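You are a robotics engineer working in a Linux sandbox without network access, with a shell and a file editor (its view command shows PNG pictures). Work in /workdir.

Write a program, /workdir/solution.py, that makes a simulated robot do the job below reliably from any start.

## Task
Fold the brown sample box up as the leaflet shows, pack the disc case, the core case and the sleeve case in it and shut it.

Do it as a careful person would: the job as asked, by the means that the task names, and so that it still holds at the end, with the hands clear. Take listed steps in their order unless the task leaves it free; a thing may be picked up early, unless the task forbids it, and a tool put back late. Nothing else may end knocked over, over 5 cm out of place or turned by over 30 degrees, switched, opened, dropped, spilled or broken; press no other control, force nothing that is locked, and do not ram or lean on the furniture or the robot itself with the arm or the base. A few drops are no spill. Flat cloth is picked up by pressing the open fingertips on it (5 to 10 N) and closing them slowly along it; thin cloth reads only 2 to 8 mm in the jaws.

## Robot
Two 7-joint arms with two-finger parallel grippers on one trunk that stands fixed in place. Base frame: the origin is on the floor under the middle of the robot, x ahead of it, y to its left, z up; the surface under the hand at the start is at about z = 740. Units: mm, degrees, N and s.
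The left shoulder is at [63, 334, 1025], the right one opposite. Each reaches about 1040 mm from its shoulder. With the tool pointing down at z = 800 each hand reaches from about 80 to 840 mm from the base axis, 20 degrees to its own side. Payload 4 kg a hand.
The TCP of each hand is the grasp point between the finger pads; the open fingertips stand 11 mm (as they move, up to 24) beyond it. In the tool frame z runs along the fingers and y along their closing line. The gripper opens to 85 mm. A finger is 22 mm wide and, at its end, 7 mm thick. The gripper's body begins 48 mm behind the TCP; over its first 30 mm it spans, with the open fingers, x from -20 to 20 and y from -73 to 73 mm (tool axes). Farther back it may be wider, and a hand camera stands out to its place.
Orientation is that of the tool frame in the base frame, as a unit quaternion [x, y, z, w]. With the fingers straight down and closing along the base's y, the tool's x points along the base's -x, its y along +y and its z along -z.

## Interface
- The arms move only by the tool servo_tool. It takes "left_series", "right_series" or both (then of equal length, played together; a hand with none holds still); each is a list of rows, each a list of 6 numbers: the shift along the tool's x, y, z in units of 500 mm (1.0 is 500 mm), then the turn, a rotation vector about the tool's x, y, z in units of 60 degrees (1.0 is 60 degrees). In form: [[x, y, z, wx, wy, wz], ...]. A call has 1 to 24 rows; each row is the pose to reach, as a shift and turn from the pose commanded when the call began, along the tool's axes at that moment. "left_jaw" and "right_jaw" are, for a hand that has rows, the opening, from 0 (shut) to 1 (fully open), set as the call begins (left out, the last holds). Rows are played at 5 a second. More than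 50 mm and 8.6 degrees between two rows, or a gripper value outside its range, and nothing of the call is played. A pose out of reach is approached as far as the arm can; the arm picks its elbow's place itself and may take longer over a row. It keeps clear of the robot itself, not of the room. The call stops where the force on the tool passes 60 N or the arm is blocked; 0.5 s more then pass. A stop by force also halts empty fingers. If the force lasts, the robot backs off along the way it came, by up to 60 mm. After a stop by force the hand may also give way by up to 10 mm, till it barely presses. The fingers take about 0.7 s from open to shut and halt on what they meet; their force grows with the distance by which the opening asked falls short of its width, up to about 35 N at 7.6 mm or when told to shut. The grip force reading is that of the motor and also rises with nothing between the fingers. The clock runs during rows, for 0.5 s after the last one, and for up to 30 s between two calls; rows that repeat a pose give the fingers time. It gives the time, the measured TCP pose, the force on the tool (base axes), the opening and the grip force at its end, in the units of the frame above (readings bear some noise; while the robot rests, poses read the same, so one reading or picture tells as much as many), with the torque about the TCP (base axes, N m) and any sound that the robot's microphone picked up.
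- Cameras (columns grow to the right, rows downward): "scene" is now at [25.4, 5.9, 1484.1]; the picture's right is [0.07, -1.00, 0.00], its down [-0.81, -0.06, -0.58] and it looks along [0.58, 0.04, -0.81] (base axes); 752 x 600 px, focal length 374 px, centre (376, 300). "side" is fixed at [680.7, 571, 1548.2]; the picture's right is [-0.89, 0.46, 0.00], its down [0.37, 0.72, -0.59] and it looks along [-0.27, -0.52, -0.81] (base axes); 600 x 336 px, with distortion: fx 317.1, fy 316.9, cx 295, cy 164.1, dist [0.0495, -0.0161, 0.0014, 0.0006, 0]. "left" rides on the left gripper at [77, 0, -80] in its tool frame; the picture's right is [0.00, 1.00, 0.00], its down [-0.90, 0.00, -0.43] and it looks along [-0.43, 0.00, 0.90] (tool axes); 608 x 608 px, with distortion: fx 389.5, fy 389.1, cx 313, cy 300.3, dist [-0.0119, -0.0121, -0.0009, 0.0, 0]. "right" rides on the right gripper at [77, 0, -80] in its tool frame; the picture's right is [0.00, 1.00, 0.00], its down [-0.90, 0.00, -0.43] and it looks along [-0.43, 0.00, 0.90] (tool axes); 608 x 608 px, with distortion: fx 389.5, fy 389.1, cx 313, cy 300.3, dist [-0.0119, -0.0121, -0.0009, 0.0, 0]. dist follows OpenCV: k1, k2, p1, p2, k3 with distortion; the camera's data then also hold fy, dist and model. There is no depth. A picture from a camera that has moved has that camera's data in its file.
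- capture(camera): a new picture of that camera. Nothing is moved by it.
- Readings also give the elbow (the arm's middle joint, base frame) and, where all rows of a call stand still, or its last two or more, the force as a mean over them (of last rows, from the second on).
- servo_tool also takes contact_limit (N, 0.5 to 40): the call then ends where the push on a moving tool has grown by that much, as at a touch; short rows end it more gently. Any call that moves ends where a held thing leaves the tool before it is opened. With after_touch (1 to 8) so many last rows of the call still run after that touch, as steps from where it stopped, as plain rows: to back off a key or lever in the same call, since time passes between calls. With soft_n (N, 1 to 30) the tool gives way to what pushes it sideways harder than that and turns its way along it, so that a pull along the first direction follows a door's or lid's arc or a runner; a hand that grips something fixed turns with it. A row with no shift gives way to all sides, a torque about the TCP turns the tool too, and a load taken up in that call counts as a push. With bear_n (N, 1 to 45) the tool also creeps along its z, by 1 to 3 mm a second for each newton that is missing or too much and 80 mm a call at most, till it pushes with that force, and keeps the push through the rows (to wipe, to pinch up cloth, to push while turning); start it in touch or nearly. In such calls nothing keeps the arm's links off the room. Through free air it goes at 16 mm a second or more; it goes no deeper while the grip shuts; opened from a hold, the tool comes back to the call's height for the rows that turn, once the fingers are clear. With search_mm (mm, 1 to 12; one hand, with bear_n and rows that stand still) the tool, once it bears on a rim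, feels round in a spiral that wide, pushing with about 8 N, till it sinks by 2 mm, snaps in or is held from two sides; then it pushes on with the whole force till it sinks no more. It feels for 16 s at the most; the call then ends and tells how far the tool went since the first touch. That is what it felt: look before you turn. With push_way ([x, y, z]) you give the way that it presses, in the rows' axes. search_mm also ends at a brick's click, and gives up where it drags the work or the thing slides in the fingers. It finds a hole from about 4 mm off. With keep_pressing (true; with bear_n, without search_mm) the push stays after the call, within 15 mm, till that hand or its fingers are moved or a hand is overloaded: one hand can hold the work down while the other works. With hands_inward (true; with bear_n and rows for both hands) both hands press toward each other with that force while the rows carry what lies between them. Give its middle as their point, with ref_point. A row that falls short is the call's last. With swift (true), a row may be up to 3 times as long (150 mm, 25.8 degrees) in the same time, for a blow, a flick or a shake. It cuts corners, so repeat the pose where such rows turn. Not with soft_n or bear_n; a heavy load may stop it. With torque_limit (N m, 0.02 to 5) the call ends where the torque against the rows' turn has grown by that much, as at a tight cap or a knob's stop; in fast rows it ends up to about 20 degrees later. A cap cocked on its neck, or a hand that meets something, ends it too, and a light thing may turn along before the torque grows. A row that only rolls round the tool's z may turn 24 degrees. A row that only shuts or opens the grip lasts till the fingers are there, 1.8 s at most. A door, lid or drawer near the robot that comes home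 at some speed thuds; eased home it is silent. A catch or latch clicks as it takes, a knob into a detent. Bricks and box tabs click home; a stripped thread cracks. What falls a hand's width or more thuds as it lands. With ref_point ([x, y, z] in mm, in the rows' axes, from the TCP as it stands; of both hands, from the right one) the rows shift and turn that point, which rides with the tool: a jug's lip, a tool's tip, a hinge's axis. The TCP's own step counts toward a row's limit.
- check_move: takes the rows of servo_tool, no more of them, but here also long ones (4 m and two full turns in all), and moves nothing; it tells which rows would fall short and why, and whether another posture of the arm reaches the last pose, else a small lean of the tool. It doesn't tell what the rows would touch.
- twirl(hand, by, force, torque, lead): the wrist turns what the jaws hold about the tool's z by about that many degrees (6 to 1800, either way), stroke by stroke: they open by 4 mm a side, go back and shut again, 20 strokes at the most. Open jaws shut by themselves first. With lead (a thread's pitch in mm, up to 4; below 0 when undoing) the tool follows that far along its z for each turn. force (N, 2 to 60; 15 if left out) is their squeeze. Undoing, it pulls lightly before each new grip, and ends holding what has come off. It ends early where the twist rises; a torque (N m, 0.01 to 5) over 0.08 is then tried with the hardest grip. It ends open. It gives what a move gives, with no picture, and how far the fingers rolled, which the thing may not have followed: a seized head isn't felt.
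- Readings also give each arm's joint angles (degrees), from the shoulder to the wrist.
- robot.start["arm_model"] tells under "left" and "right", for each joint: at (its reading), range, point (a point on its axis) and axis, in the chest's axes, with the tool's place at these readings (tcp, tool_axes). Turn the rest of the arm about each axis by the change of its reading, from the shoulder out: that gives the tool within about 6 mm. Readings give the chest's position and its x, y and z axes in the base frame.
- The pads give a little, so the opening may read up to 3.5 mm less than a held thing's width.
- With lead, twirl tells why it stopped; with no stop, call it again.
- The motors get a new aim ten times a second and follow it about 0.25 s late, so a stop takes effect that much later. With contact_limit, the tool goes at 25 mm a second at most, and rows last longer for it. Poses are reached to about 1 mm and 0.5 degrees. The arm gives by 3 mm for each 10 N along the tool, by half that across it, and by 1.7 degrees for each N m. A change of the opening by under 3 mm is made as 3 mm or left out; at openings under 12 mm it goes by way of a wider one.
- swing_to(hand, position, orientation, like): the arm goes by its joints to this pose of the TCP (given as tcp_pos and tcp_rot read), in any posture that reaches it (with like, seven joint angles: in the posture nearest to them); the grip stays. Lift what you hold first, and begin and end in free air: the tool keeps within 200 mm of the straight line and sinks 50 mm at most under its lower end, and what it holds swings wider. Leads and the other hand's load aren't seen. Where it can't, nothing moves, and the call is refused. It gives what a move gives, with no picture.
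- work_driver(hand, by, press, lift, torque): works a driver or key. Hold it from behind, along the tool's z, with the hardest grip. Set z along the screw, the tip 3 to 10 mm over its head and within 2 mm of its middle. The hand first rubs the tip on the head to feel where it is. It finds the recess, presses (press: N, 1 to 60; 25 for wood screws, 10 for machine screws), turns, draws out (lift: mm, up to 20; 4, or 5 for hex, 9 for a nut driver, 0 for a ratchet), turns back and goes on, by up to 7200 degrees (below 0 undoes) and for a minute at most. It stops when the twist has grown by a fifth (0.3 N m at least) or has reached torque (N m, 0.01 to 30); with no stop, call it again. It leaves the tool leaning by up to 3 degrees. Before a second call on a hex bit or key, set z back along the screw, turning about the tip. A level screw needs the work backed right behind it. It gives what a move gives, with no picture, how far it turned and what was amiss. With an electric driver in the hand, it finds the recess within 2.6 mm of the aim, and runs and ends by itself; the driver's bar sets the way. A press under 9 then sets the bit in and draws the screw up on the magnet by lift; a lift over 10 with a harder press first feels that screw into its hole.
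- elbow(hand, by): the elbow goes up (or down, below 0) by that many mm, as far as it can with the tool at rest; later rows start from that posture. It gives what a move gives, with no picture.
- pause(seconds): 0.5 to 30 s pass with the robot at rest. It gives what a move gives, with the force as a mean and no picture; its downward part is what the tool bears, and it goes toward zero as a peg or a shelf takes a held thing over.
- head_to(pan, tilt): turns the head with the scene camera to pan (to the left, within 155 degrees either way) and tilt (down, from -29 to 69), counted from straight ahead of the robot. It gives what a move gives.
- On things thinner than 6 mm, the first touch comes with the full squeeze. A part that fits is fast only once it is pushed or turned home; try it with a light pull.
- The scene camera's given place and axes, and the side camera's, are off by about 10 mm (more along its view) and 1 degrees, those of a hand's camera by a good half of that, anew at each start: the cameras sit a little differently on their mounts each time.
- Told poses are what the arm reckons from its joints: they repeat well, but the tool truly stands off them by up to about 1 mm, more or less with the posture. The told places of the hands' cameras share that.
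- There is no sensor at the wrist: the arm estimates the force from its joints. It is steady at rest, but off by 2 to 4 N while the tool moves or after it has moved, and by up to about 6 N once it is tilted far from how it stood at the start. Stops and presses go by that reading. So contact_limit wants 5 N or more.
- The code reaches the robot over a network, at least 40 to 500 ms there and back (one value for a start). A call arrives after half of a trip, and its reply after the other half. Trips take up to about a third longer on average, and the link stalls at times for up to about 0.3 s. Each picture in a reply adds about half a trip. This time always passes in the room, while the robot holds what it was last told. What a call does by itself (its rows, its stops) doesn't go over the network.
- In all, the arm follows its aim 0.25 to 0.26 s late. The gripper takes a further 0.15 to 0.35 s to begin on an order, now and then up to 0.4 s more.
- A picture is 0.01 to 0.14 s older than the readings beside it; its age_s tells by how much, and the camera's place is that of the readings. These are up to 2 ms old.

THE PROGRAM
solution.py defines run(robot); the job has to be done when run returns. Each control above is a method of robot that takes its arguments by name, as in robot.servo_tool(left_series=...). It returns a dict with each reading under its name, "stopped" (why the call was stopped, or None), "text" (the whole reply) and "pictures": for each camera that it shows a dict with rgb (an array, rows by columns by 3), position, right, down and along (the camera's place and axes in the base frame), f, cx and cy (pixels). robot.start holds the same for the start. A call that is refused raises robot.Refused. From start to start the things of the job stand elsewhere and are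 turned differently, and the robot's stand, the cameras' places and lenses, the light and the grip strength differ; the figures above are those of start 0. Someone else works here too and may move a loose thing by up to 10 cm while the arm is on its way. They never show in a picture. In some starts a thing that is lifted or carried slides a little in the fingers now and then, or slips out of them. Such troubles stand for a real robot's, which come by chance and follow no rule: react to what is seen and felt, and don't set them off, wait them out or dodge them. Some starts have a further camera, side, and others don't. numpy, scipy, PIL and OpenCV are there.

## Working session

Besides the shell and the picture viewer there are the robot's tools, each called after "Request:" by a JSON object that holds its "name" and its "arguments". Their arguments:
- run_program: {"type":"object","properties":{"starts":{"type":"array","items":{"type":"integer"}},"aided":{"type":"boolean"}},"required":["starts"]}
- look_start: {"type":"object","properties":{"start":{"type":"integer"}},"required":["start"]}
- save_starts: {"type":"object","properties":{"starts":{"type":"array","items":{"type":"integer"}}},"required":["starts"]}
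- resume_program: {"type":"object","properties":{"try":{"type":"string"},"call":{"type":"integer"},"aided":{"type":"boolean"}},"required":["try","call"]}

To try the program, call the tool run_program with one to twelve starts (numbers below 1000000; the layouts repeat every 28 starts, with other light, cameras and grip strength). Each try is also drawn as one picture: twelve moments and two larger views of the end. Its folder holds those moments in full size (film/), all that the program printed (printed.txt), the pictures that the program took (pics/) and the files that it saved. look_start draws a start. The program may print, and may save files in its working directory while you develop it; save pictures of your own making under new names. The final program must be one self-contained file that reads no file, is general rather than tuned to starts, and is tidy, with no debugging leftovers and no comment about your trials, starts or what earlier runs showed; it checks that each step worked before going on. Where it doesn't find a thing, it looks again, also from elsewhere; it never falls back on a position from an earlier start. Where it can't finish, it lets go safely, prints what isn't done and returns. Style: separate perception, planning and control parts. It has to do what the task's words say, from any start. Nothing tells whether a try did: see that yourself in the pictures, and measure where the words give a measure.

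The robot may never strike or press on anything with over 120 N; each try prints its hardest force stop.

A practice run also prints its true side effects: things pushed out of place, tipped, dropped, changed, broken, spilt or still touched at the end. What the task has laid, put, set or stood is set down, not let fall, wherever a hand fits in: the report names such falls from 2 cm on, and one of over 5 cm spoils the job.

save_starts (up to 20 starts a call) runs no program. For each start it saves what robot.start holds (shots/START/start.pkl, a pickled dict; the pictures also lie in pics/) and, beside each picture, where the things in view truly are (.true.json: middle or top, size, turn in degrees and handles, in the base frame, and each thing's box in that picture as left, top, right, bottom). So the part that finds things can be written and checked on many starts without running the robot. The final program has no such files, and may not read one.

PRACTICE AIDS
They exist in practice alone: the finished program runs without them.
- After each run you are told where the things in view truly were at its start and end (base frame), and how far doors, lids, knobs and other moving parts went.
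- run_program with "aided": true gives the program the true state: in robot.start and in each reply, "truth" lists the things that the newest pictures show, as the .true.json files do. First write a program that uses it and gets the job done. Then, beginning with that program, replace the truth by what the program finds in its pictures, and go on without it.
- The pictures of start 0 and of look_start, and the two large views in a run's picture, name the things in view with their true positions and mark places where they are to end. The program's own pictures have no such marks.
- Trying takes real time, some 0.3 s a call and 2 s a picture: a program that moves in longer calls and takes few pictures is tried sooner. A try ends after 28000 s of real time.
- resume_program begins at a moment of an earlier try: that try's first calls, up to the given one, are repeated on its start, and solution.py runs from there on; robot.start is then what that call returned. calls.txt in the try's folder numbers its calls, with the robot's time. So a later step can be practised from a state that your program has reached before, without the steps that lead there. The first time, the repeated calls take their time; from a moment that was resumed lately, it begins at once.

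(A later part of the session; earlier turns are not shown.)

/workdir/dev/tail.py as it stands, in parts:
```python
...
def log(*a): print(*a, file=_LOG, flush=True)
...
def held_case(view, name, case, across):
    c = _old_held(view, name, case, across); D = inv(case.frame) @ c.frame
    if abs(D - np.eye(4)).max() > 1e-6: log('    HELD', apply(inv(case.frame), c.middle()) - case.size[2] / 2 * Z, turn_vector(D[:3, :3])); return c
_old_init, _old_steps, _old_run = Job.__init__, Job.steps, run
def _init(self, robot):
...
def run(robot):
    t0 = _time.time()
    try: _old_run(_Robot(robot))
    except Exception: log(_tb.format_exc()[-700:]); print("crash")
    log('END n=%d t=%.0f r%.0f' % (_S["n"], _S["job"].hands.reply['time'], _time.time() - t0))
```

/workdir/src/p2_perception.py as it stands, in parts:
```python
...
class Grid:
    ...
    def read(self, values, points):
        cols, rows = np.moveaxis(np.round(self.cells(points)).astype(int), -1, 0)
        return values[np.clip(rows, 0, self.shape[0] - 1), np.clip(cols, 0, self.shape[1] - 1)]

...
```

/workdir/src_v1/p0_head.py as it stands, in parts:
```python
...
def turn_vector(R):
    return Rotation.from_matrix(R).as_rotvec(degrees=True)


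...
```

```bash
cd /workdir && cat src/p5_job.py
```

```text
Recipe = namedtuple("Recipe", "push angle dwell")


class Folder:
    """The moves that fold card, each from the look before it to fingers clear of the box."""

    def __init__(self, hands, planner):
        self.hands, self.planner = hands, planner

    def approach(self, box, hand, start, hold, opening=0):
        """Brings the working hand to its start and the other one over the spot it is to hold down."""
        holder = other(hand)
        self.hands.travel({hand: start, holder: backed(hold, 20)}, clear_height(box), {hand: opening, holder: 0})

    def press(self, hand, M, force):
        """Presses with the fingertips at M so that this force acts on them."""
        path = [backed(M, 1)] * int(norm((self.hands.pose(hand) - M)[:3, 3]) > 10)
        self.hands.go(hand, path + [self.hands.loaded(hand, M, force)], step=7, rest=1)
        if self.hands.force(hand) @ force < 0.5 * (force @ force):
            raise Mishap("the holding hand does not bear on the box")

    def leave(self, hand, hold):
        self.hands.go(hand, [hold, backed(hold, 20)], step=12)

    def fold_panel(self, box, holds, recipe):
        """Folds a panel well past where it is to stay, since it springs back; returns its name."""
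        stroke, hold = self.planner.panel_fold(box, holds)
        (name, camera), hand, holder = stroke.detail, stroke.hand, other(stroke.hand)
        crease, panel, angle = box.crease(name), PANELS[name], box.angles[name]
        self.approach(box, hand, finger(crease, panel.width + 6, 20, camera), hold)
        if angle < 20:
            self.press(holder, hold, 42 * Z - 0.55 * recipe.push * crease[:3, 0])
            crease = self._lift_edge(hand, crease, panel, max(angle, 0), recipe.push, camera)
        self.press(holder, hold, 22 * Z)
        self._sweep(hand, crease, panel, max(angle - 15, 20), recipe, camera)
        self.leave(holder, hold)
        return name

    def _lift_edge(self, hand, crease, panel, angle, push, camera):
        """Pushes on the panel's edge and takes it up by friction; returns the crease's frame at the height felt."""
        hands, out, width = self.hands, crease[:3, 0], panel.width

        def felt():
            x, _, z = apply(inv(crease) @ hands.pose(hand), TIP * Z)
            return np.array([x - TIP_HALF_WIDTH, z])

        def lifting(a, share=1.0):
            force = share * push * (cosd(a) * out + sind(a) * Z) + crease_force(crease, panel, a, width)
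            return hands.loaded(hand, finger(crease, edge * cosd(a), edge * (sind(a) - sind(angle)), camera), force)

        beside = finger(crease, width + 5, 0, camera)
        hands.go(hand, [raised(beside, 3), hands.loaded(hand, beside, 7 * Z)], step=7, rest=1)
        if felt()[1] > 2.3:
            raise Mishap("the finger came down on something")
        crease = raised(crease, felt()[1])
        hands.go(hand, hands.loaded(hand, finger(crease, width, 0, camera), push * out + 4 * Z), step=5, rest=1)
        edge = felt()[0] / cosd(angle)
        if edge < width - 7:
            raise Mishap("the finger did not meet the edge")
        hands.go(hand, [lifting(a) for a in span(angle + 5, 28, 8)], step=4)
        if norm(felt() + [0, edge * sind(angle)]) < edge - 7:
            raise Mishap("the edge slipped off the finger")
        hands.go(hand, [lifting(38, 0.75), lifting(48, 0.5), lifting(52, 0.2),
                        finger(crease, width + 6, width * 0.8, camera)], step=6)
        return crease

    def _sweep(self, hand, crease, panel, first, recipe, camera):
        """Takes a panel that stands clear of the table round to the recipe's angle, and lets it back."""
        hands, width = self.hands, panel.width

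        def pushing(angle):
            force = crease_force(crease, panel, angle, width - 11) * np.clip((angle - 50) / 40, 0, 1)
            return hands.loaded(hand, folding_finger(crease, width, angle, camera), force)

        hands.go(hand, [finger(crease, width + 6, 2, camera), *map(pushing, span(first, recipe.angle, 10))], step=7, rest=1)
        if recipe.dwell:
            hands.pause(recipe.dwell)
        way_back = [folding_finger(crease, width, a, camera) for a in span(recipe.angle - 10, 55, 15)]
        hands.go(hand, way_back + [finger(crease, width / 2 + 10, 58, camera)], step=12)

    def slide(self, box, goal):
        """Pinches a raised side and slides the blank over the table to the goal; returns where it is left."""
        stroke, hands = self.planner.slide(box, goal), self.hands
        hand = stroke.hand
        hands.travel({hand: backed(stroke.poses[0], 40), other(hand): ASIDE[other(hand)]}, clear_height(box),
                     {hand: stroke.opening})
        if not hands.go(hand, stroke.poses[0], guard=8):
            raise Mishap("the fingers came down on the side")
        hands.grip(hand, 0)
        hands.go(hand, [raised(M, 1) for M in stroke.poses], step=20, rest=1)
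        hands.grip(hand, stroke.opening)
        hands.go(hand, backed(stroke.poses[-1], 45))

    def fold_ears(self, box, ears):
        stroke, hold = self.planner.ear_fold(box, ears)
        hand, camera = stroke.hand, stroke.detail
        self.approach(box, hand, ear_finger(box, ears[0], -45, camera, 65), hold)
        self.press(other(hand), hold, 25 * Z)
        for ear in ears:
            self.hands.go(hand, ear_finger(box, ear, -45, camera, 65))
            self.hands.go(hand, [ear_finger(box, ear, a, camera) for a in span(-45, 135, 15)], step=11, rest=2)
            self.hands.go(hand, [ear_finger(box, ear, a, camera) for a in span(115, 40, 20)]
                          + [ear_finger(box, ear, 40, camera, 65)], step=20)
        self.leave(other(hand), hold)

    def close_front(self, box):
        """Raises the front wall, lays the inner wall over the ears and presses its tabs into the slots."""
        hands, hold, angle = self.hands, base_hold(box), box.angles["front wall"]
        if angle > 78:
            self.approach(box, "left", straddle(box, -7, 60), hold, STRADDLE)
            self.press("right", hold, 22 * Z)
            hands.go("left", straddle(box, -7, 16), step=8)
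        else:
            self.approach(box, "left", raised(inner_wall_pinch(box, 0), 35) if angle < 28 else rolling_over(box)[0], hold, 36)
            self.press("right", hold, 25 * Z)
            if angle < 28:
                self._raise_front(box, max(angle, 0))
            hands.go("left", rolling_over(box)[:4], STRADDLE, step=12)
            hands.go("left", rolling_over(box)[4:], step=4, rest=1)
        hands.go("left", straddle(box, -CARD / 2, 9, 0, 10), 0, step=4, rest=4)
        hands.go("left", straddle(box, -CARD / 2, 9, 0, 14), 14, step=4, rest=2)
        self.leave("right", hold)
        self._seat_tabs(box)

    def _raise_front(self, box, angle):
        hands = self.hands
        hands.go("left", inner_wall_pinch(box, angle), step=12)
        hands.grip("left", 0)
        hands.go("left", [inner_wall_pinch(box, a) for a in span(angle, 80, 10)], step=6, rest=5)
        hands.go("left", [inner_wall_pinch(box, a) for a in (65, 50)], step=10)
        hands.grip("left", 38)
        hands.go("left", backed(hands.aim["left"], 35))

    def _seat_tabs(self, box):
        """The right hand presses the double wall down while the left one's jaws bring the tabs over the slots."""
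        hands, top = self.hands, wall_press(box)
        over = shifted(raised(top, 25), 70 * box.frame[:3, 1])
        hands.go("right", [raised(hands.aim["right"], 35), over, raised(top, 18)], step=30)
        for opening in (10, 8.5, 11.5, 7):
            hands.go("left", straddle(box, -0.5, 9, 0, 11), opening, step=4, rest=4)
            self.press("right", top, 36 * Z)
            if hands.clicks:
                break
            hands.move({"left": hands.aim["left"], "right": raised(top, 4)}, {"left": 15}, step=7, rest=2)
        hands.go("right", [top, raised(top, 25), over], step=15)
        hands.go("left", straddle(box, -CARD / 2, 11, 0, 9), 45, rest=4)
        hands.go("left", straddle(box, -CARD / 2, 75, 0, 9), step=20)

    def raise_back(self, box):
        """Breaks the back wall's crease by lifting the lid by a wing, then stands wall and lid up from behind."""
        stroke, hold = self.planner.back_fold(box)
        hands, angle, lid = self.hands, box.angles["back wall"], box.angles["lid"]
        if angle < 12:
            def pinch(a):
                return wing_pinch(box, *stroke.detail, a)

            self.approach(box, "right", backed(pinch(angle), 45), hold, stroke.opening)
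            self.press("left", hold, 22 * Z)
            hands.go("right", pinch(angle), step=12)
            hands.grip("right", 0)
            hands.go("right", [pinch(a) for a in span(angle, BACK_SWING, 5)], step=10, rest=5)
            hands.go("right", [pinch(a) for a in span(BACK_SWING, 26, 5)], step=10)
            hands.grip("right", stroke.opening)
            hands.go("right", backed(pinch(26), 50))
        else:
            self.approach(box, "right", shifted(lid_push(box, angle, lid), 30 * box.frame[:3, 1]), hold, LID_SPREAD)
            self.press("left", hold, 22 * Z)
            hands.go("right", [lid_push(box, a, lid) for a in span(angle, 92, 6)], step=10)
            hands.pause(10)
            hands.go("right", [lid_push(box, a, lid) for a in span(85, 40, 6)], step=15)
            hands.go("right", shifted(hands.aim["right"], 30 * box.frame[:3, 1]))
        self.leave("left", hold)

    def close_lid(self, box):
        """Brings the lid forward, tucks its flap in behind the front wall and presses it level."""
        hands, back, lid = self.hands, box.angles["back wall"], box.angles["lid"]
        ahead = -box.frame[:3, 1]
        hold = box.frame @ tip_at([0, -54, 46], attitude(270, 30, 270), 0, (-TIP_HALF_WIDTH, 0))
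        hands.travel({"left": raised(hold, 20), "right": shifted(lid_push(box, back, lid), -30 * ahead)},
                     clear_height(box), {"left": 0, "right": LID_SPREAD})
        self.press("left", hold, 20 * Z)
        hands.go("right", [lid_push(box, a, lid) for a in span(back, 90, 6)]
                 + [lid_push(box, 90, a) for a in span(lid, 35, 5)], step=10)
        self._gently({"right": [lid_push(box, 90, a) for a in (40, 45, 50, 55)] + [lid_clamp(box, 58)]})
        hands.go("left", [hold, raised(hold, 5), shifted(hold, 45 * ahead + 12 * Z),
                          shifted(flap_finger(box, 64, 30), 35 * ahead)], step=12)
        self._gently({"right": lid_clamp(box, 64)})
        hands.go("left", [flap_finger(box, 64, a) for a in span(30, 70, 10)], step=8)
        hands.go("left", [flap_finger(box, 64, a) for a in span(80, 112, 8)], step=4, rest=1)
        tuck = ((70, 114, 23), (76, 114, 21), (80, 110, 14))
        self._gently({"left": [flap_finger(box, *t) for t in tuck], "right": [lid_clamp(box, t[0]) for t in tuck]})
        hands.go("left", shifted(hands.aim["left"], 60 * ahead + 25 * Z), step=10)
        self.level_lid(box, 0)

    def level_lid(self, box, extra):
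        hands = self.hands
        self._gently({"right": [lid_clamp(box, a) for a in span(84, 94 + extra, 4)]})
        hands.pause(8)
        hands.go("right", shifted(hands.aim["right"], 25 * Z + 10 * box.frame[:3, 1]), step=4)

    def _gently(self, paths):
        if not self.hands.move(paths, step=4, rest=1, guard=15):
            raise Mishap("the lid caught on something")


# =============================================================================
# The job
# =============================================================================

TABLE_LEVEL = 740.0
SIDE_RECIPE = Recipe(push=26, angle=149, dwell=12)
INNER_WALL_RECIPE = Recipe(push=27, angle=141, dwell=2)
WING_RECIPE = Recipe(push=25, angle=177, dwell=2)
FLAP_RECIPE = Recipe(push=34, angle=95, dwell=0)
SIDE_HOLDS = {"right side": (-45, 0), "left side": (45, 0)}
WING_HOLDS = {"right wing": (-40, 170), "left wing": (40, 170)}
FRONT_LATCHED = {"front wall": 89, "wall top": 81, "inner wall": 99, "right side": 89, "left side": 89,
                 "right front ear": 90, "left front ear": 90}
FRONT_SPRUNG = {"front wall": 52, "wall top": 40, "inner wall": 75}


class Unfinished(Exception):
    """A step could not be done."""


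class Job:
    """Does the steps in order, looking after each one and repeating it until it has worked."""

    def __init__(self, robot):
        self.robot, self.hands, self.eyes = robot, Hands(robot), Eyes(robot)
        self.box = self.table = self.planner = self.folder = self.goal = None
        self.cases, self.views = {}, []

    def steps(self):
        return [("finding the blank and the cases", self.survey),
                ("raising the sides", self.raise_sides),
                ("folding the ears in", self.fold_ears),
                ("closing the front wall", self.close_front),
                ("creasing the wings and the flap", self.crease_lid),
                ("raising the back wall", self.raise_back),
                *((f"packing the {name} case", functools.partial(self.pack, name)) for name in CASES),
                ("shutting the lid", self.shut)]

    def until(self, done, action, creases=(), tries=4):
        """Repeats the action, measuring these creases after it, until done says so."""
        trouble = "it did not hold"
        for _ in range(tries):
            if done():
                return
            try:
                action()
            except Mishap as mishap:
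                trouble = str(mishap)
                self.let_go()
            self.look(creases)
        if not done():
            raise Unfinished(trouble)

    def let_go(self):
        """Opens fingers that may be round something and takes both hands up, the one that holds the box last."""
        hands = self.hands
        for hand in sorted(HANDS, key=lambda h: hands.force(h)[2] * (hands.opening(h) < 1)):
            try:
                here = hands.pose(hand)
                hands.go(hand, here, hands.opening(hand) + 14 if hands.opening(hand) > 1 else None, step=10, rest=3)
                here = backed(here, 45)
                hands.go(hand, [here, raised(here, max(self.table.level + 100 - here[2, 3], 0))], step=12)
            except Mishap:
                continue

    # ----- Looking -----

    def survey(self):
        """Finds the blank, calibrates the cameras on it, and maps the table and the cases."""
        for pan, tilt in ((0, 56), (12, 62), (-12, 50)):
            self.hands.travel(ASIDE, ASIDE["left"][2, 3], dict.fromkeys(HANDS, 0))
            self.robot.head_to(pan=pan, tilt=tilt)
            self.eyes.mounts = {}
            scene = self.eyes.view("scene")
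            rough = refine_box([scene], search_box([scene], Box(flat_pose(450, 0, TABLE_LEVEL, 0))), [], (4, 1.5))
            views = {hand: [] for hand in HANDS}
            for poses in calibration_poses(rough):
                self.hands.travel(poses, 0)
                for hand in HANDS:
                    views[hand].append(self.eyes.view(hand))
            self.views = [views[hand][-1] for hand in HANDS]
            self.eyes.mounts, self.box = calibrate(views, search_box(self.views, rough))
            correction = self.box.frame @ inv(rough.frame)
            unmoved = norm(self.box.middle() - rough.middle()) < 60 and abs(yaw_of(correction)) < 5
            if unmoved and min(agreement(views[hand], self.box) for hand in HANDS) > 0.7:
                break
        else:
            raise Unfinished("the blank was not found")
        scene.pose = correction @ scene.told
        self.eyes.mounts["scene"] = inv(scene.told) @ scene.pose
        self.table = Table(scene, self.box.frame[2, 3], [self.box])
        self.note_cases([scene], 4)
        self.table = Table(scene, self.table.level, [self.box, *self.cases.values()])
        self.planner = Planner(self.hands.arms, self.table)
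        self.folder = Folder(self.hands, self.planner)
        self.goal = self.planner.work_place()
        self.note_cases(self.views)
        for name in CASES:
            if name not in self.cases:
                self.search_case(name)

    def look(self, creases=()):
        """Measures the box's pose and these creases with both hand cameras, and notes the cases in view."""
        guess = self.box
        for _ in range(3):
            self.hands.travel(watch_poses(guess), clear_height(guess), dict.fromkeys(HANDS, 0))
            self.views = [self.eyes.view(hand) for hand in HANDS]
            box = measure_box(self.views, guess, creases)
            if box is None:
                guess = search_box(self.views + [self.eyes.view("scene")], guess)
                creases = [name for name in PANELS if name in creases or guess.angles[name]]
            else:
                self.box = box
                return self.note_cases(self.views)
        raise Unfinished("the box was lost from sight")

    def level_at(self, point):
        x, y, _ = apply(inv(self.box.frame), point)
        return self.table.level + CARD * (abs(x) < 100 and abs(y) < 60)

    def sight(self, views, name):
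        """The case as the best of the views shows it, and its misfit."""
        known = self.cases.get(name)
        level = self.level_at(known.middle()) if known else self.table.level
        return min((find_case(view, name, level) for view in views), key=lambda fit: fit[1])

    def note_cases(self, views, tolerance=1.5):
        for name in CASES:
            case, misfit = self.sight(views, name)
            if misfit < tolerance:
                self.cases[name] = case

    def search_case(self, name):
        """Looks for a case with the head camera, then with the hand cameras along the table."""
        for x, y in ((None, None), (430, 170), (360, 400), (580, 380)):
            poses = ASIDE if x is None else {
                hand: pose([x, y * own_side(hand), self.table.level + 300], attitude(0)) for hand in HANDS}
            self.hands.travel(poses, clear_height(self.box), dict.fromkeys(HANDS, 0))
            case, misfit = self.sight([self.eyes.view(camera) for camera in (["scene"] if x is None else HANDS)], name)
            if misfit < 5:
                self.cases[name] = case
                return
        raise Unfinished(f"the {name} case was not found")

    # ----- Folding -----

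    def angle(self, crease):
        return self.box.angles[crease]

    def expect(self, angles):
        self.box = self.box.folded(angles)

    def fold(self, holds, recipe, least, rest):
        """Folds one of the panels in holds till it stays at the least angle; rest is where it tends to."""
        pushes = itertools.count(recipe.push, 2.5)

        def action():
            self.clear_work_zone()
            started = max(holds, key=self.angle)
            choice = {started: holds[started]} if self.angle(started) > 15 else holds
            self.expect({self.folder.fold_panel(self.box, choice, recipe._replace(push=next(pushes))): rest})

        self.until(lambda: max(map(self.angle, holds)) >= least, action, list(holds), 5)

    def raise_sides(self):
        """Raises the side that is easier to get at, slides the blank by it to the work place, and raises the other."""
        def in_place():
            error = inv(self.goal) @ self.box.frame
            return norm(error[:2, 3]) < 10 and abs(yaw_of(error)) < 4

        def slide():
            self.clear_work_zone()
            self.folder.slide(self.box, self.goal)
            self.box = self.box.at(self.goal)

        self.fold(SIDE_HOLDS, SIDE_RECIPE, 65, 85)
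        self.until(in_place, slide, list(SIDE_HOLDS))
        for name, spot in SIDE_HOLDS.items():
            self.fold({name: spot}, SIDE_RECIPE, 77, 85)

    def fold_ears(self):
        for end in ("front", "back"):
            ears = [f"right {end} ear", f"left {end} ear"]

            def open_ears():
                return [ear for ear in ears if self.angle(ear) < 60]

            def action():
                self.clear_work_zone()
                self.folder.fold_ears(self.box, open_ears())
                self.expect(dict.fromkeys(ears, 82))

            self.until(lambda: not open_ears(), action, ears + list(SIDE_HOLDS))

    def close_front(self):
        def action():
            try:
                self.folder.close_front(self.box)
            finally:
                self.expect(FRONT_LATCHED if self.hands.clicks else FRONT_SPRUNG)

        self.fold({"inner wall": (0, 20)}, INNER_WALL_RECIPE, 55, 78)
        self.hands.clicks = 0
        self.until(lambda: self.hands.clicks > 0 and self.angle("front wall") > 82, action, ["front wall", "inner wall"])

    def crease_lid(self):
        for name, spot in WING_HOLDS.items():
            self.fold({name: spot}, WING_RECIPE, 88, 96)
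        self.fold({"flap": (0, 125)}, FLAP_RECIPE, 35, 51)

    def raise_back(self):
        def action():
            self.folder.raise_back(self.box)
            self.expect({"back wall": 22 if self.angle("back wall") < 12 else 45})

        self.until(lambda: self.angle("back wall") > 35, action, ["back wall", "lid"], 5)

    def shut(self):
        def action():
            self.folder.close_lid(self.box)
            self.expect({"back wall": 88, "lid": 91, "flap": 89})

        self.until(lambda: self.angle("back wall") > 80 and self.angle("lid") > 84, action, ["back wall", "lid", "flap"])

    # ----- Handling the cases -----

    def neighbours(self, name):
        """Points on what the fingers must keep clear of when they grip this case."""
        things = [self.box] + [case for n, case in self.cases.items() if n != name]
        points = np.vstack([surface_points(thing) for thing in things])
        return points[points[:, 2] > self.table.level + 8]

    def packing_grip(self, name):
        return self.planner.grips(self.cases[name], self.neighbours(name), axes=(1,), leans=(0,))[0]

    def clear_work_zone(self):
        """Moves the cases that lie in the way, or where they are hard to pick up, to free places."""
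        def in_the_way(name):
            zone = self.planner.work_zone(self.box, self.goal)
            return TABLE_GRID.read(zone, self.cases[name].solids()[0]).min() < 4

        for name in CASES:
            self.until(lambda: not in_the_way(name), lambda: self.park(name))

    def park(self, name):
        def best_grip():
            return self.planner.grips(self.cases[name], self.neighbours(name))[0]

        grip = self.find_grip(name, best_grip)
        zone = self.planner.work_zone(self.box, self.goal)
        place = self.planner.parking(self.cases[name], grip, zone, [c for n, c in self.cases.items() if n != name])
        if place is None:
            raise Unfinished(f"there is no room for the {name} case")
        self.carry(name, grip, place)

    def is_packed(self, name):
        case = self.cases[name]
        x, y, _ = apply(inv(self.box.frame), case.middle()) - [*PACKED_AT[name], 0]
        askew = wrap(2 * yaw_of(inv(self.box.frame) @ case.frame)) / 2
        return case.lies_flat() and abs(x) < 8 and abs(y) < 8 and abs(askew) < 12

    def pack(self, name):
        def action():
            if self.packing_grip(name).cost > 1.2:
                return self.park(name)
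            grip = self.find_grip(name, lambda: self.packing_grip(name))
            places = [self.box.frame @ flat_pose(*PACKED_AT[name], CARD, yaw) for yaw in (0, 180)]
            held = inv(self.cases[name].frame) @ grip.pose
            self.carry(name, grip, min(places, key=lambda place: self.planner.strain(grip.hand, [place @ held])))

        self.until(lambda: self.is_packed(name), action, tries=6)

    def find_grip(self, name, best_grip):
        """Brings a hand over the case, looks at it from there, and returns the grip for where it truly lies."""
        for _ in range(5):
            grip, expected = best_grip(), self.cases[name]
            idle = other(grip.hand)
            self.hands.travel({grip.hand: raised(grip.pose, 115), idle: ASIDE[idle]}, clear_height(self.box),
                              {grip.hand: grip.width + 16})
            case, misfit = self.sight([self.eyes.view(grip.hand)], name)
            if misfit > 3:
                self.search_case(name)
                continue
            self.cases[name] = case
            fresh = best_grip()
            if norm(case.middle() - expected.middle()) < 30 and fresh.hand == grip.hand:
                return fresh
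        raise Mishap(f"the {name} case could not be made out")

    def carry(self, name, grip, place):
        """Picks the case up and sets it down at the place, or back where it was if something is in the way there."""
        hands, hand, case = self.hands, grip.hand, self.cases[name]
        hands.travel({hand: backed(grip.pose, 30)}, grip.pose[2, 3] + 70, {hand: grip.width + 16})
        if not hands.go(hand, grip.pose, guard=8):
            raise Mishap(f"the fingers came down on the {name} case")
        hands.grip(hand, grip.width - 7)
        if abs(hands.opening(hand) + 1.5 - grip.width) > 3.5:
            raise Mishap(f"the {name} case is not between the fingers")
        held = inv(hands.pose(hand)) @ case.frame
        if not self.set_down(name, grip, held, place):
            self.set_down(name, grip, held, case.frame, anyhow=True)
            raise Mishap(f"something is in the way of the {name} case")

    def set_down(self, name, grip, held, place, anyhow=False):
        """Takes the held case over the place and lowers it till it touches; says whether it was let go there."""
        hands, hand, size = self.hands, grip.hand, self.cases[name].size
        around = self.neighbours(name)
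        here = (hands.pose(hand) @ held)[:3, 3]
        lift = height_over(around, here, place[:3, 3], self.table.level) - place[2, 3]
        hover = height_over(around, place[:3, 3], place[:3, 3], self.table.level) - place[2, 3]
        goal = place @ inv(held)
        try:
            hands.travel({hand: raised(goal, hover)}, goal[2, 3] + lift, step=30, carrying=True)
            if hands.opening(hand) < grip.width - 5:
                raise Mishap(f"the {name} case slipped out")
            tool = hands.pose(hand)
            seen = held_case(self.eyes.view(hand), name, Case(tool @ held, size), tool[:3, 1])
            goal = place @ inv(seen.frame) @ tool
            hands.go(hand, raised(goal, hover), carrying=True)
            hands.go(hand, raised(goal, -3), guard=7, carrying=True)
        finally:
            x, y = hands.pose(hand)[:2, 3]
            self.cases[name] = Case(flat_pose(x, y, place[2, 3], yaw_of(hands.pose(hand) @ held)), size)
        if hands.pose(hand)[2, 3] > goal[2, 3] + 6 and not anyhow:
            return False
        hands.grip(hand, grip.width + 5)
        hands.go(hand, raised(hands.aim[hand], max(hover, 30)), step=15)
        self.cases[name] = Case(place, size)
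        return True


def run(robot):
    job = Job(robot)
    steps = job.steps()
    for done, (_, step) in enumerate(steps):
        try:
            step()
        except (Unfinished, Mishap) as trouble:
            job.let_go()
            print(f"Stopped, because {trouble}. Not done: " + "; ".join(what for what, _ in steps[done:]) + ".")
            break
    else:
        print("The box is folded, packed and shut.")
    try:
        job.hands.travel(ASIDE, ASIDE["left"][2, 3] - 100)
    except Mishap as trouble:
        print(f"The hands could not be moved aside: {trouble}")
```

```bash
cd /workdir; cat dev/ed.py; cat dev/v.sh; cat dev/ld.py; ls runs | tail -8; ls pics | head -50
```

```text
class F:
    def __init__(s,n):
        import glob; s.p=glob.glob(f'/workdir/src/{n}_*.py')[0]; s.s=open(s.p).read()
    def rep(s,a,b):
        assert s.s.count(a)==1,(s.s.count(a),a); s.s=s.s.replace(a,b); s.w(); return s
    def cut(s,a,b,new=''):
        assert s.s.count(a)==1,(s.s.count(a),a); i=s.s.index(a); j=s.s.index(b,i+1) if b else len(s.s); s.s=s.s[:i]+new+s.s[j:]; s.w(); return s
    def w(s): open(s.p,'w').write(s.s)
# v.sh from to [run glob]: verbose lines of these calls
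d=$(ls -d /workdir/runs/${3:-}* | tail -1)
awk -v a=$1 -v b=$2 '$1=="." && $2>=a && $2<=b' $d/log.txt | sed 's/  */ /g; s/\[ /[/g; s/ \]/]/g; s/^ \. //; s/\.0 / /g; s/ o 0 / /'
import sys,pickle,json,glob,time,os
exec(''.join(open(f).read() for f in sorted(glob.glob('/workdir/src/p*.py'))))
np.set_printoptions(precision=1,suppress=True,linewidth=170)
def pic(f):
    d=json.load(open(f[:-4]+'.json')); d['rgb']=cv2.imread(f)[...,::-1]; return d
def pics(run,cam): return [pic(f) for f in sorted(glob.glob(glob.glob(f'/workdir/runs/{run}*')[0]+f'/pics/*_{cam}.png'))]
def state(run,n):
    d=pickle.load(open(glob.glob(f'/workdir/runs/{run}*')[0]+f'/state{n}.pkl','rb')); d['box']=Box(**d['box']); d['cases']={k:Case(*v) for k,v in d['cases'].items()}; return d
def overlay(p,v,solids,s=1):
    lens=np.array([[v.focal[0],0,v.centre[0]],[0,v.focal[1],v.centre[1]],[0,0,1]])
    im=cv2.undistort(np.ascontiguousarray(p['rgb']),lens,np.array(p.get('dist',np.zeros(5)),float)); im=cv2.resize(im,None,fx=s,fy=s,interpolation=cv2.INTER_CUBIC)
    for h in v.hulls(solids): cv2.polylines(im,[np.round(((h+.5)*s-.5)*8).astype(np.int32)],True,(255,0,255),1,cv2.LINE_AA,3)
    return im
def shot(s):
    d=pickle.load(open(f'/workdir/shots/{s}/start.pkl','rb'))
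    th={t['name']:t for f in glob.glob(f'/workdir/shots/{s}/pics/*.true.json') for t in json.load(open(f))['things']}
    v=View(d['pictures']['scene']); T=th['brown sample box']; tb=Box(flat_pose(*T['centre'][:2],740,T['yaw']))
    b=refine_box([v],tb,[],(10,4,1.5)); v.pose=tb.frame@inv(b.frame)@v.pose
    cs={n:Case(flat_pose(*th[n+' case']['centre'][:2],740,th[n+' case']['yaw']),CASE_SIZE) for n in CASES}
    tab=Table(v,740,[tb,*cs.values()]); chest=pose(d['chest position'],np.transpose(d['chest axes']))
    return tb,cs,Planner({h:Arm(d['arm_model'][h],chest) for h in HANDS},tab)
def look_pics(run,n):
    "the two hand pictures of the look that ended at call n"
    d=glob.glob(f'/workdir/runs/{run}*')[0]
    fs=[f for f in sorted(glob.glob(d+'/pics/*.png')) if not os.path.basename(f).startswith('000')]
    ps=[pic(f) for f in fs]; st=state(run,n)
    caps=[int(l.split()[0].rstrip(':.')) for l in open(d+'/calls.txt') if 'capture' in l]
    caps=caps[-len(fs):]
    ps=[ps[caps.index(k)] for k in (n-1,n)]
    return ps,[View(p,st['mounts'][h]) for p,h in zip(ps,HANDS)],st
038_start21
039_start21
040_start21
041_start21
042_start0
042_start16
042_start3
042_start6
m.png
o1.png
```

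```bash
cd /workdir && python3 - <<'E'
s=open('dev/tail.py').read()
s=s.replace("turn_vector(D[:3, :3])); return c","turn_vector(D[:3, :3]))\n    return c")
s=s.replace("log(_tb.format_exc()[-700:])","log(' '.join(_tb.format_exc().split()[-45:]))")
open('dev/tail.py','w').write(s)
E
cat runs/042_start0/calls.txt | cut -c1-120; ls runs/042_start0/pics runs/042_start3/pics | grep -v json | tr '\n' ' '
```

```text
1 5.5 s servo_tool
2 7.4 s servo_tool
3 8.7 s head_to
4 8.9 s capture
5 13.6 s servo_tool
6 13.8 s capture
7 14.2 s capture
8 19.5 s servo_tool
9 19.7 s capture
10 20.1 s capture
11 23.4 s servo_tool
12 23.6 s capture
13 24.0 s capture
14 31.3 s servo_tool
15 31.5 s capture
16 33.1 s servo_tool
17 35.1 s servo_tool
18 37.2 s servo_tool
19 38.7 s servo_tool
20 38.9 s capture
21 40.3 s servo_tool
22 41.6 s servo_tool
23 43.2 s servo_tool
24 43.5 s capture
runs/042_start0/pics: 000_left.png 000_right.png 000_scene.png 000_side.png 005_scene.png 007_left.png 008_right.png 012_left.png 013_right.png 015_left.png 016_right.png 019_left.png 025_left.png 030_left.png  runs/042_start3/pics: 000_left.png 000_right.png 000_scene.png 000_side.png 005_scene.png 007_left.png 008_right.png 012_left.png 013_right.png 015_left.png 016_right.png 019_left.png 025_left.png 032_left.png 033_right.png 052_left.png 053_right.png 064_left.png 065_right.png 079_left.png 080_right.png 099_left.png 100_right.png 113_left.png 114_right.png 127_left.png 128_right.png 143_left.png 144_right.png 169_left.png 170_right.png 187_left.png 188_right.png 205_left.png 206_right.png 219_left.png 220_right.png 232_left.png 233_right.png 243_left.png 244_right.png 246_left.png 251_left.png 
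```

```bash
cd /workdir && python3 - <<'E'
import cv2,numpy as np
fs=['runs/042_start0/pics/019_left.png','runs/042_start0/pics/025_left.png','runs/042_start3/pics/246_left.png','runs/042_start3/pics/251_left.png']
cv2.imwrite('pics/m.png',np.vstack([np.hstack([cv2.imread(f) for f in fs[:2]]),np.hstack([cv2.imread(f) for f in fs[2:]])])[::1,::1])
E
```

```text
(no output)
```

View /workdir/pics/m.png

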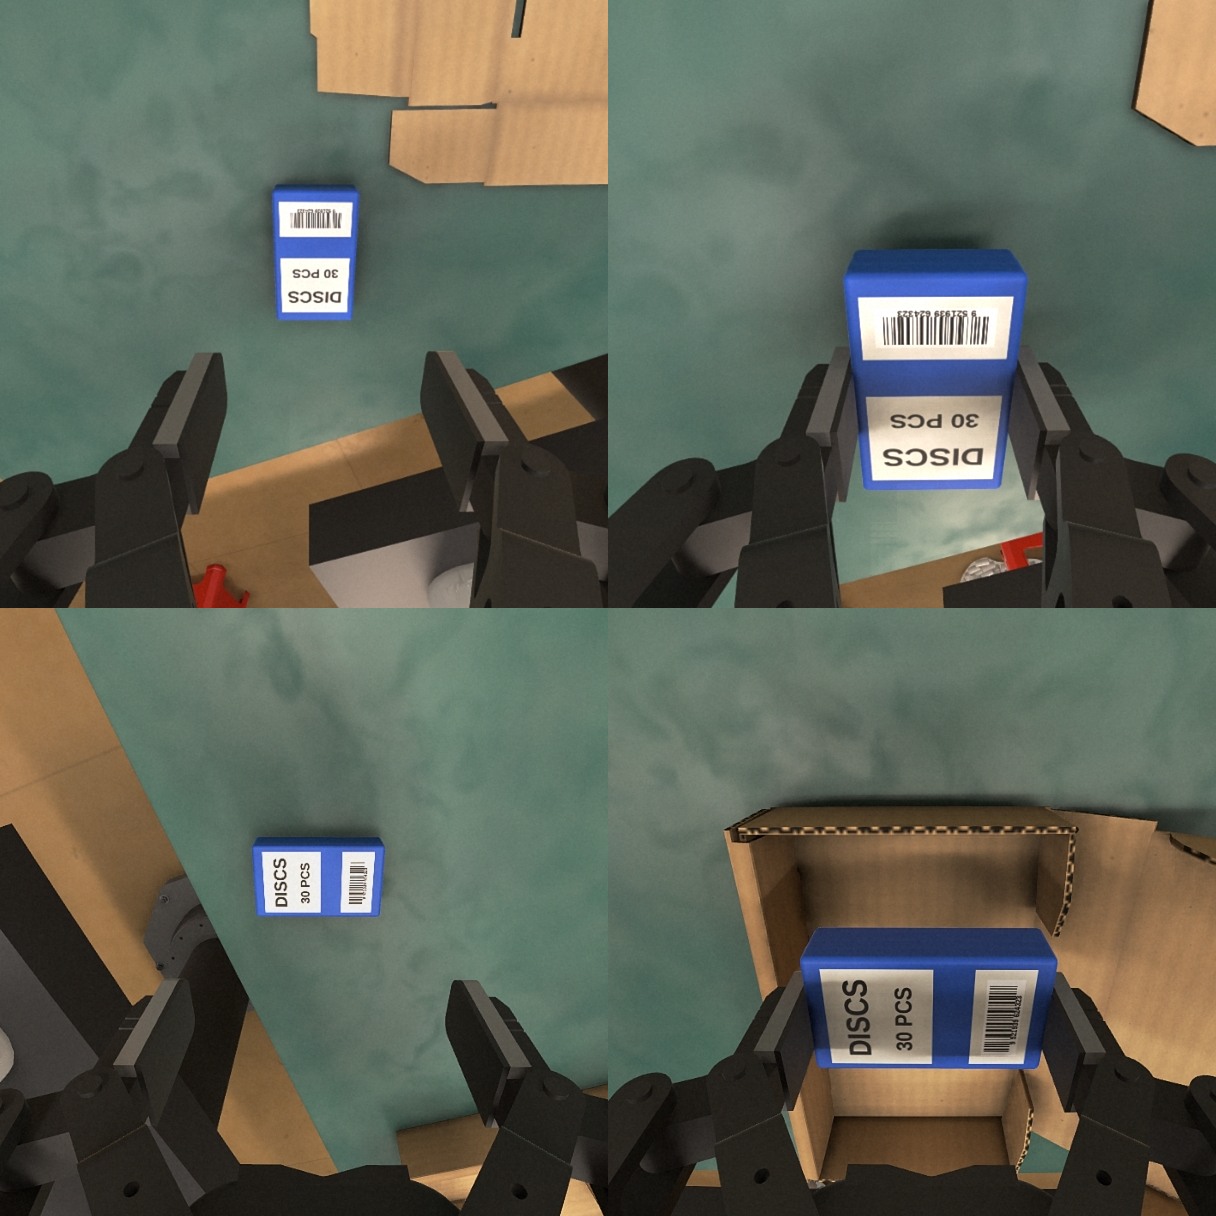

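```bash
cd /workdir && grep -v '^     \.' runs/042_start3/log.txt | tail -22 | head -12| cut -c1-160; bash dev/v.sh 172 200 042_start3 | cut -c1-150; ls runs/042_start3 runs/042_start3/film | tr '\n' ' '
```

```text
L195 BW22
>raise_back
>r:LW
L205 BW36
>carry disc l74 c0.0 [525  53]
tion()
    ~~~~~~^^
  File "solution.py", line 1574, in action
    self.carry(name, grip, min(places, key=lambda place: self.planner.strain(grip.hand, [place @ held])))
    ~~~~~~~~~~^^^^^^^^^^^^^^^^^^^^^^^^^^^^^^^^^^^^^^^^^^^^^^^^^^^^^^^^^^^^^^^^^^^^^^^^^^^^^^^^^^^^^^^^^^^
  File "solution.py", line 1721, in w
    try: r = old(self, *a, **k)
172 411.5 press/fold_panel l tip [-1.4 125.5 7.2] e [-12.7 -8.6 24.1] F [2 -20 43] q [46 49 23 101 -73 43 -61]
173 413.2 _lift_edge/fold_panel r tip [1.1 263.8 -0.6] e [-0.3 -0.8 2.9] F [3 1 8] q [36 42 28 112 -34 34 -76]
174 415.2 _lift_edge/fold_panel r tip [0.6 258.8 -0.5] e [-2.6 20.8 1.6] F [1 31 10] q [37 43 28 111 -33 35 -78]
175 416.8 _lift_edge/fold_panel r tip [0.7 256.9 10.] e [-3.4 22.6 0.] F [0 34 6] q [38 42 30 110 -32 37 -80]
176 419.1 _lift_edge/fold_panel r tip [-0.1 264.1 25.9] e [-0.1 -1.3 0.3] F [2 -2 4] q [37 39 30 111 -31 38 -78]
177 420.5 press/fold_panel l tip [-1.3 125.7 7.5] e [-5. 3.1 14.2] F [1 0 23] q [46 49 23 101 -75 43 -59]
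178 424.1 _sweep/fold_panel r tip [-0.4 222.7 23.5] e [-1.2 2.7 1.] F [1 4 4] q [42 41 30 108 -31 40 -84]
179 426.2 _sweep/fold_panel r tip [-0. 252. 57.2] e [-0. -1.1 -0.2] F [2 -2 2] q [40 36 33 109 -28 43 -82]
180 427.6 leave/fold_panel l tip [-0.3 115.6 24.8] e [-0.3 0. 0.4] F [3 0 0] q [45 47 24 102 -72 44 -61]
181 431.5 travel/look l tip [-13.7 -142.3 231.5] e [-0.7 -0.2 0.2] F [1 0 1] q [39 22 32 91 -13 70 -5]
181 431.5 travel/look r tip [-17.2 237.5 231.1] e [-0.2 -0.3 -0.2] F [1 -3 0] q [30 22 15 90 -6 69 -13]
184 436.8 travel/approach r tip [-92.2 186.7 53.3] e [-0.4 0.5 0.3] F [0 -4 3] o 26 q [-10 45 -23 101 -23 30 104]
184 436.8 travel/approach l tip [51.8 -6.1 23.5] e [2.4 -1.1 -0.9] F [3 0 0] q [77 41 34 129 -5 -2 -47]
185 438.9 press/raise_back l tip [39.6 -4.2 7.4] e [-3.8 3.5 11.2] F [0 -2 24] q [74 43 32 127 -5 -4 -47]
186 440.3 raise_back/action r tip [-95.5 164.4 13.3] e [0.2 -0.7 -0.2] F [2 -1 3] o 26 q [-7 50 -23 100 -22 25 104]
187 442.5 grip/raise_back r tip [-95.6 164.5 13.4] e [0.2 -0.5 -0.1] F [-2 -2 3] o 2.8 q [-7 50 -23 100 -22 25 104]
188 446.6 raise_back/action r tip [-94.3 112.5 92.6] e [1.4 1.2 -0.5] F [1 4 0] o 2.8 q [50 57 20 58 8 80 54]
189 448.6 raise_back/action r tip [-95.1 149.2 58.6] e [0.8 -0.2 1.1] F [0 2 3] o 2.8 q [29 42 6 88 -6 44 71]
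190 450.6 grip/raise_back r tip [-94.8 149.3 57.5] e [1. -0. -0.] F [1 1 2] o 26 q [29 42 6 88 -6 44 72]
191 451.7 raise_back/action r tip [-90.3 150.4 108.] e [1.1 -0.7 0.6] F [0 -2 0] o 26 q [30 38 8 87 -6 50 72]
192 453.2 leave/raise_back l tip [49.1 -4.5 25.] e [-0.3 0.5 0.6] F [1 -2 1] q [77 40 34 128 -5 -1 -47]
193 457 travel/look l tip [-13.6 -142.1 231.3] e [-1. 0.1 0.] F [2 0 1] q [42 23 36 91 -14 71 -3]
193 457 travel/look r tip [-16.7 237.2 231.] e [0.6 -0.5 -0.3] F [1 -3 1] q [42 23 33 90 -13 71 -7]
196 461.9 travel/approach r tip [-1. 261.1 13.4] e [-1.1 3.4 1.6] F [1 2 7] o 61.6 q [-13 48 -1 113 -59 46 64]
196 461.9 travel/approach l tip [49.2 -5.2 23.9] e [-0.1 -0.1 -0.5] F [2 -1 0] q [78 41 35 129 -6 -2 -47]
197 463.9 press/raise_back l tip [40.2 -4.6 7.5] e [-3.2 2.9 11.4] F [1 -2 26] q [74 43 32 128 -5 -5 -47]
198 469.6 raise_back/action r tip [-1.5 87.8 107.6] e [-1.3 1.7 0.5] F [0 6 3] o 64.9 q [8 36 -5 112 -63 41 40]
200 483.4 raise_back/action r tip [0.5 202.4 53.2] e [0.6 -1.4 -1.2] F [1 -2 2] o 60.5 q [-7 42 -3 115 -61 44 57]
runs/042_start3: calls.txt film film.png log.txt pics printed.txt solution.py state101.pkl state115.pkl state13.pkl state138.pkl state154.pkl state170.pkl state183.pkl state195.pkl state205.pkl state27.pkl state41.pkl state50.pkl state61.pkl state77.pkl state89.pkl  runs/042_start3/film: 00_0s.png 01_19s.png 02_42s.png 03_68s.png 04_102s.png 05_135s.png 06_163s.png 07_216s.png 08_273s.png 09_342s.png 10_403s.png 11_502s.png 
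```

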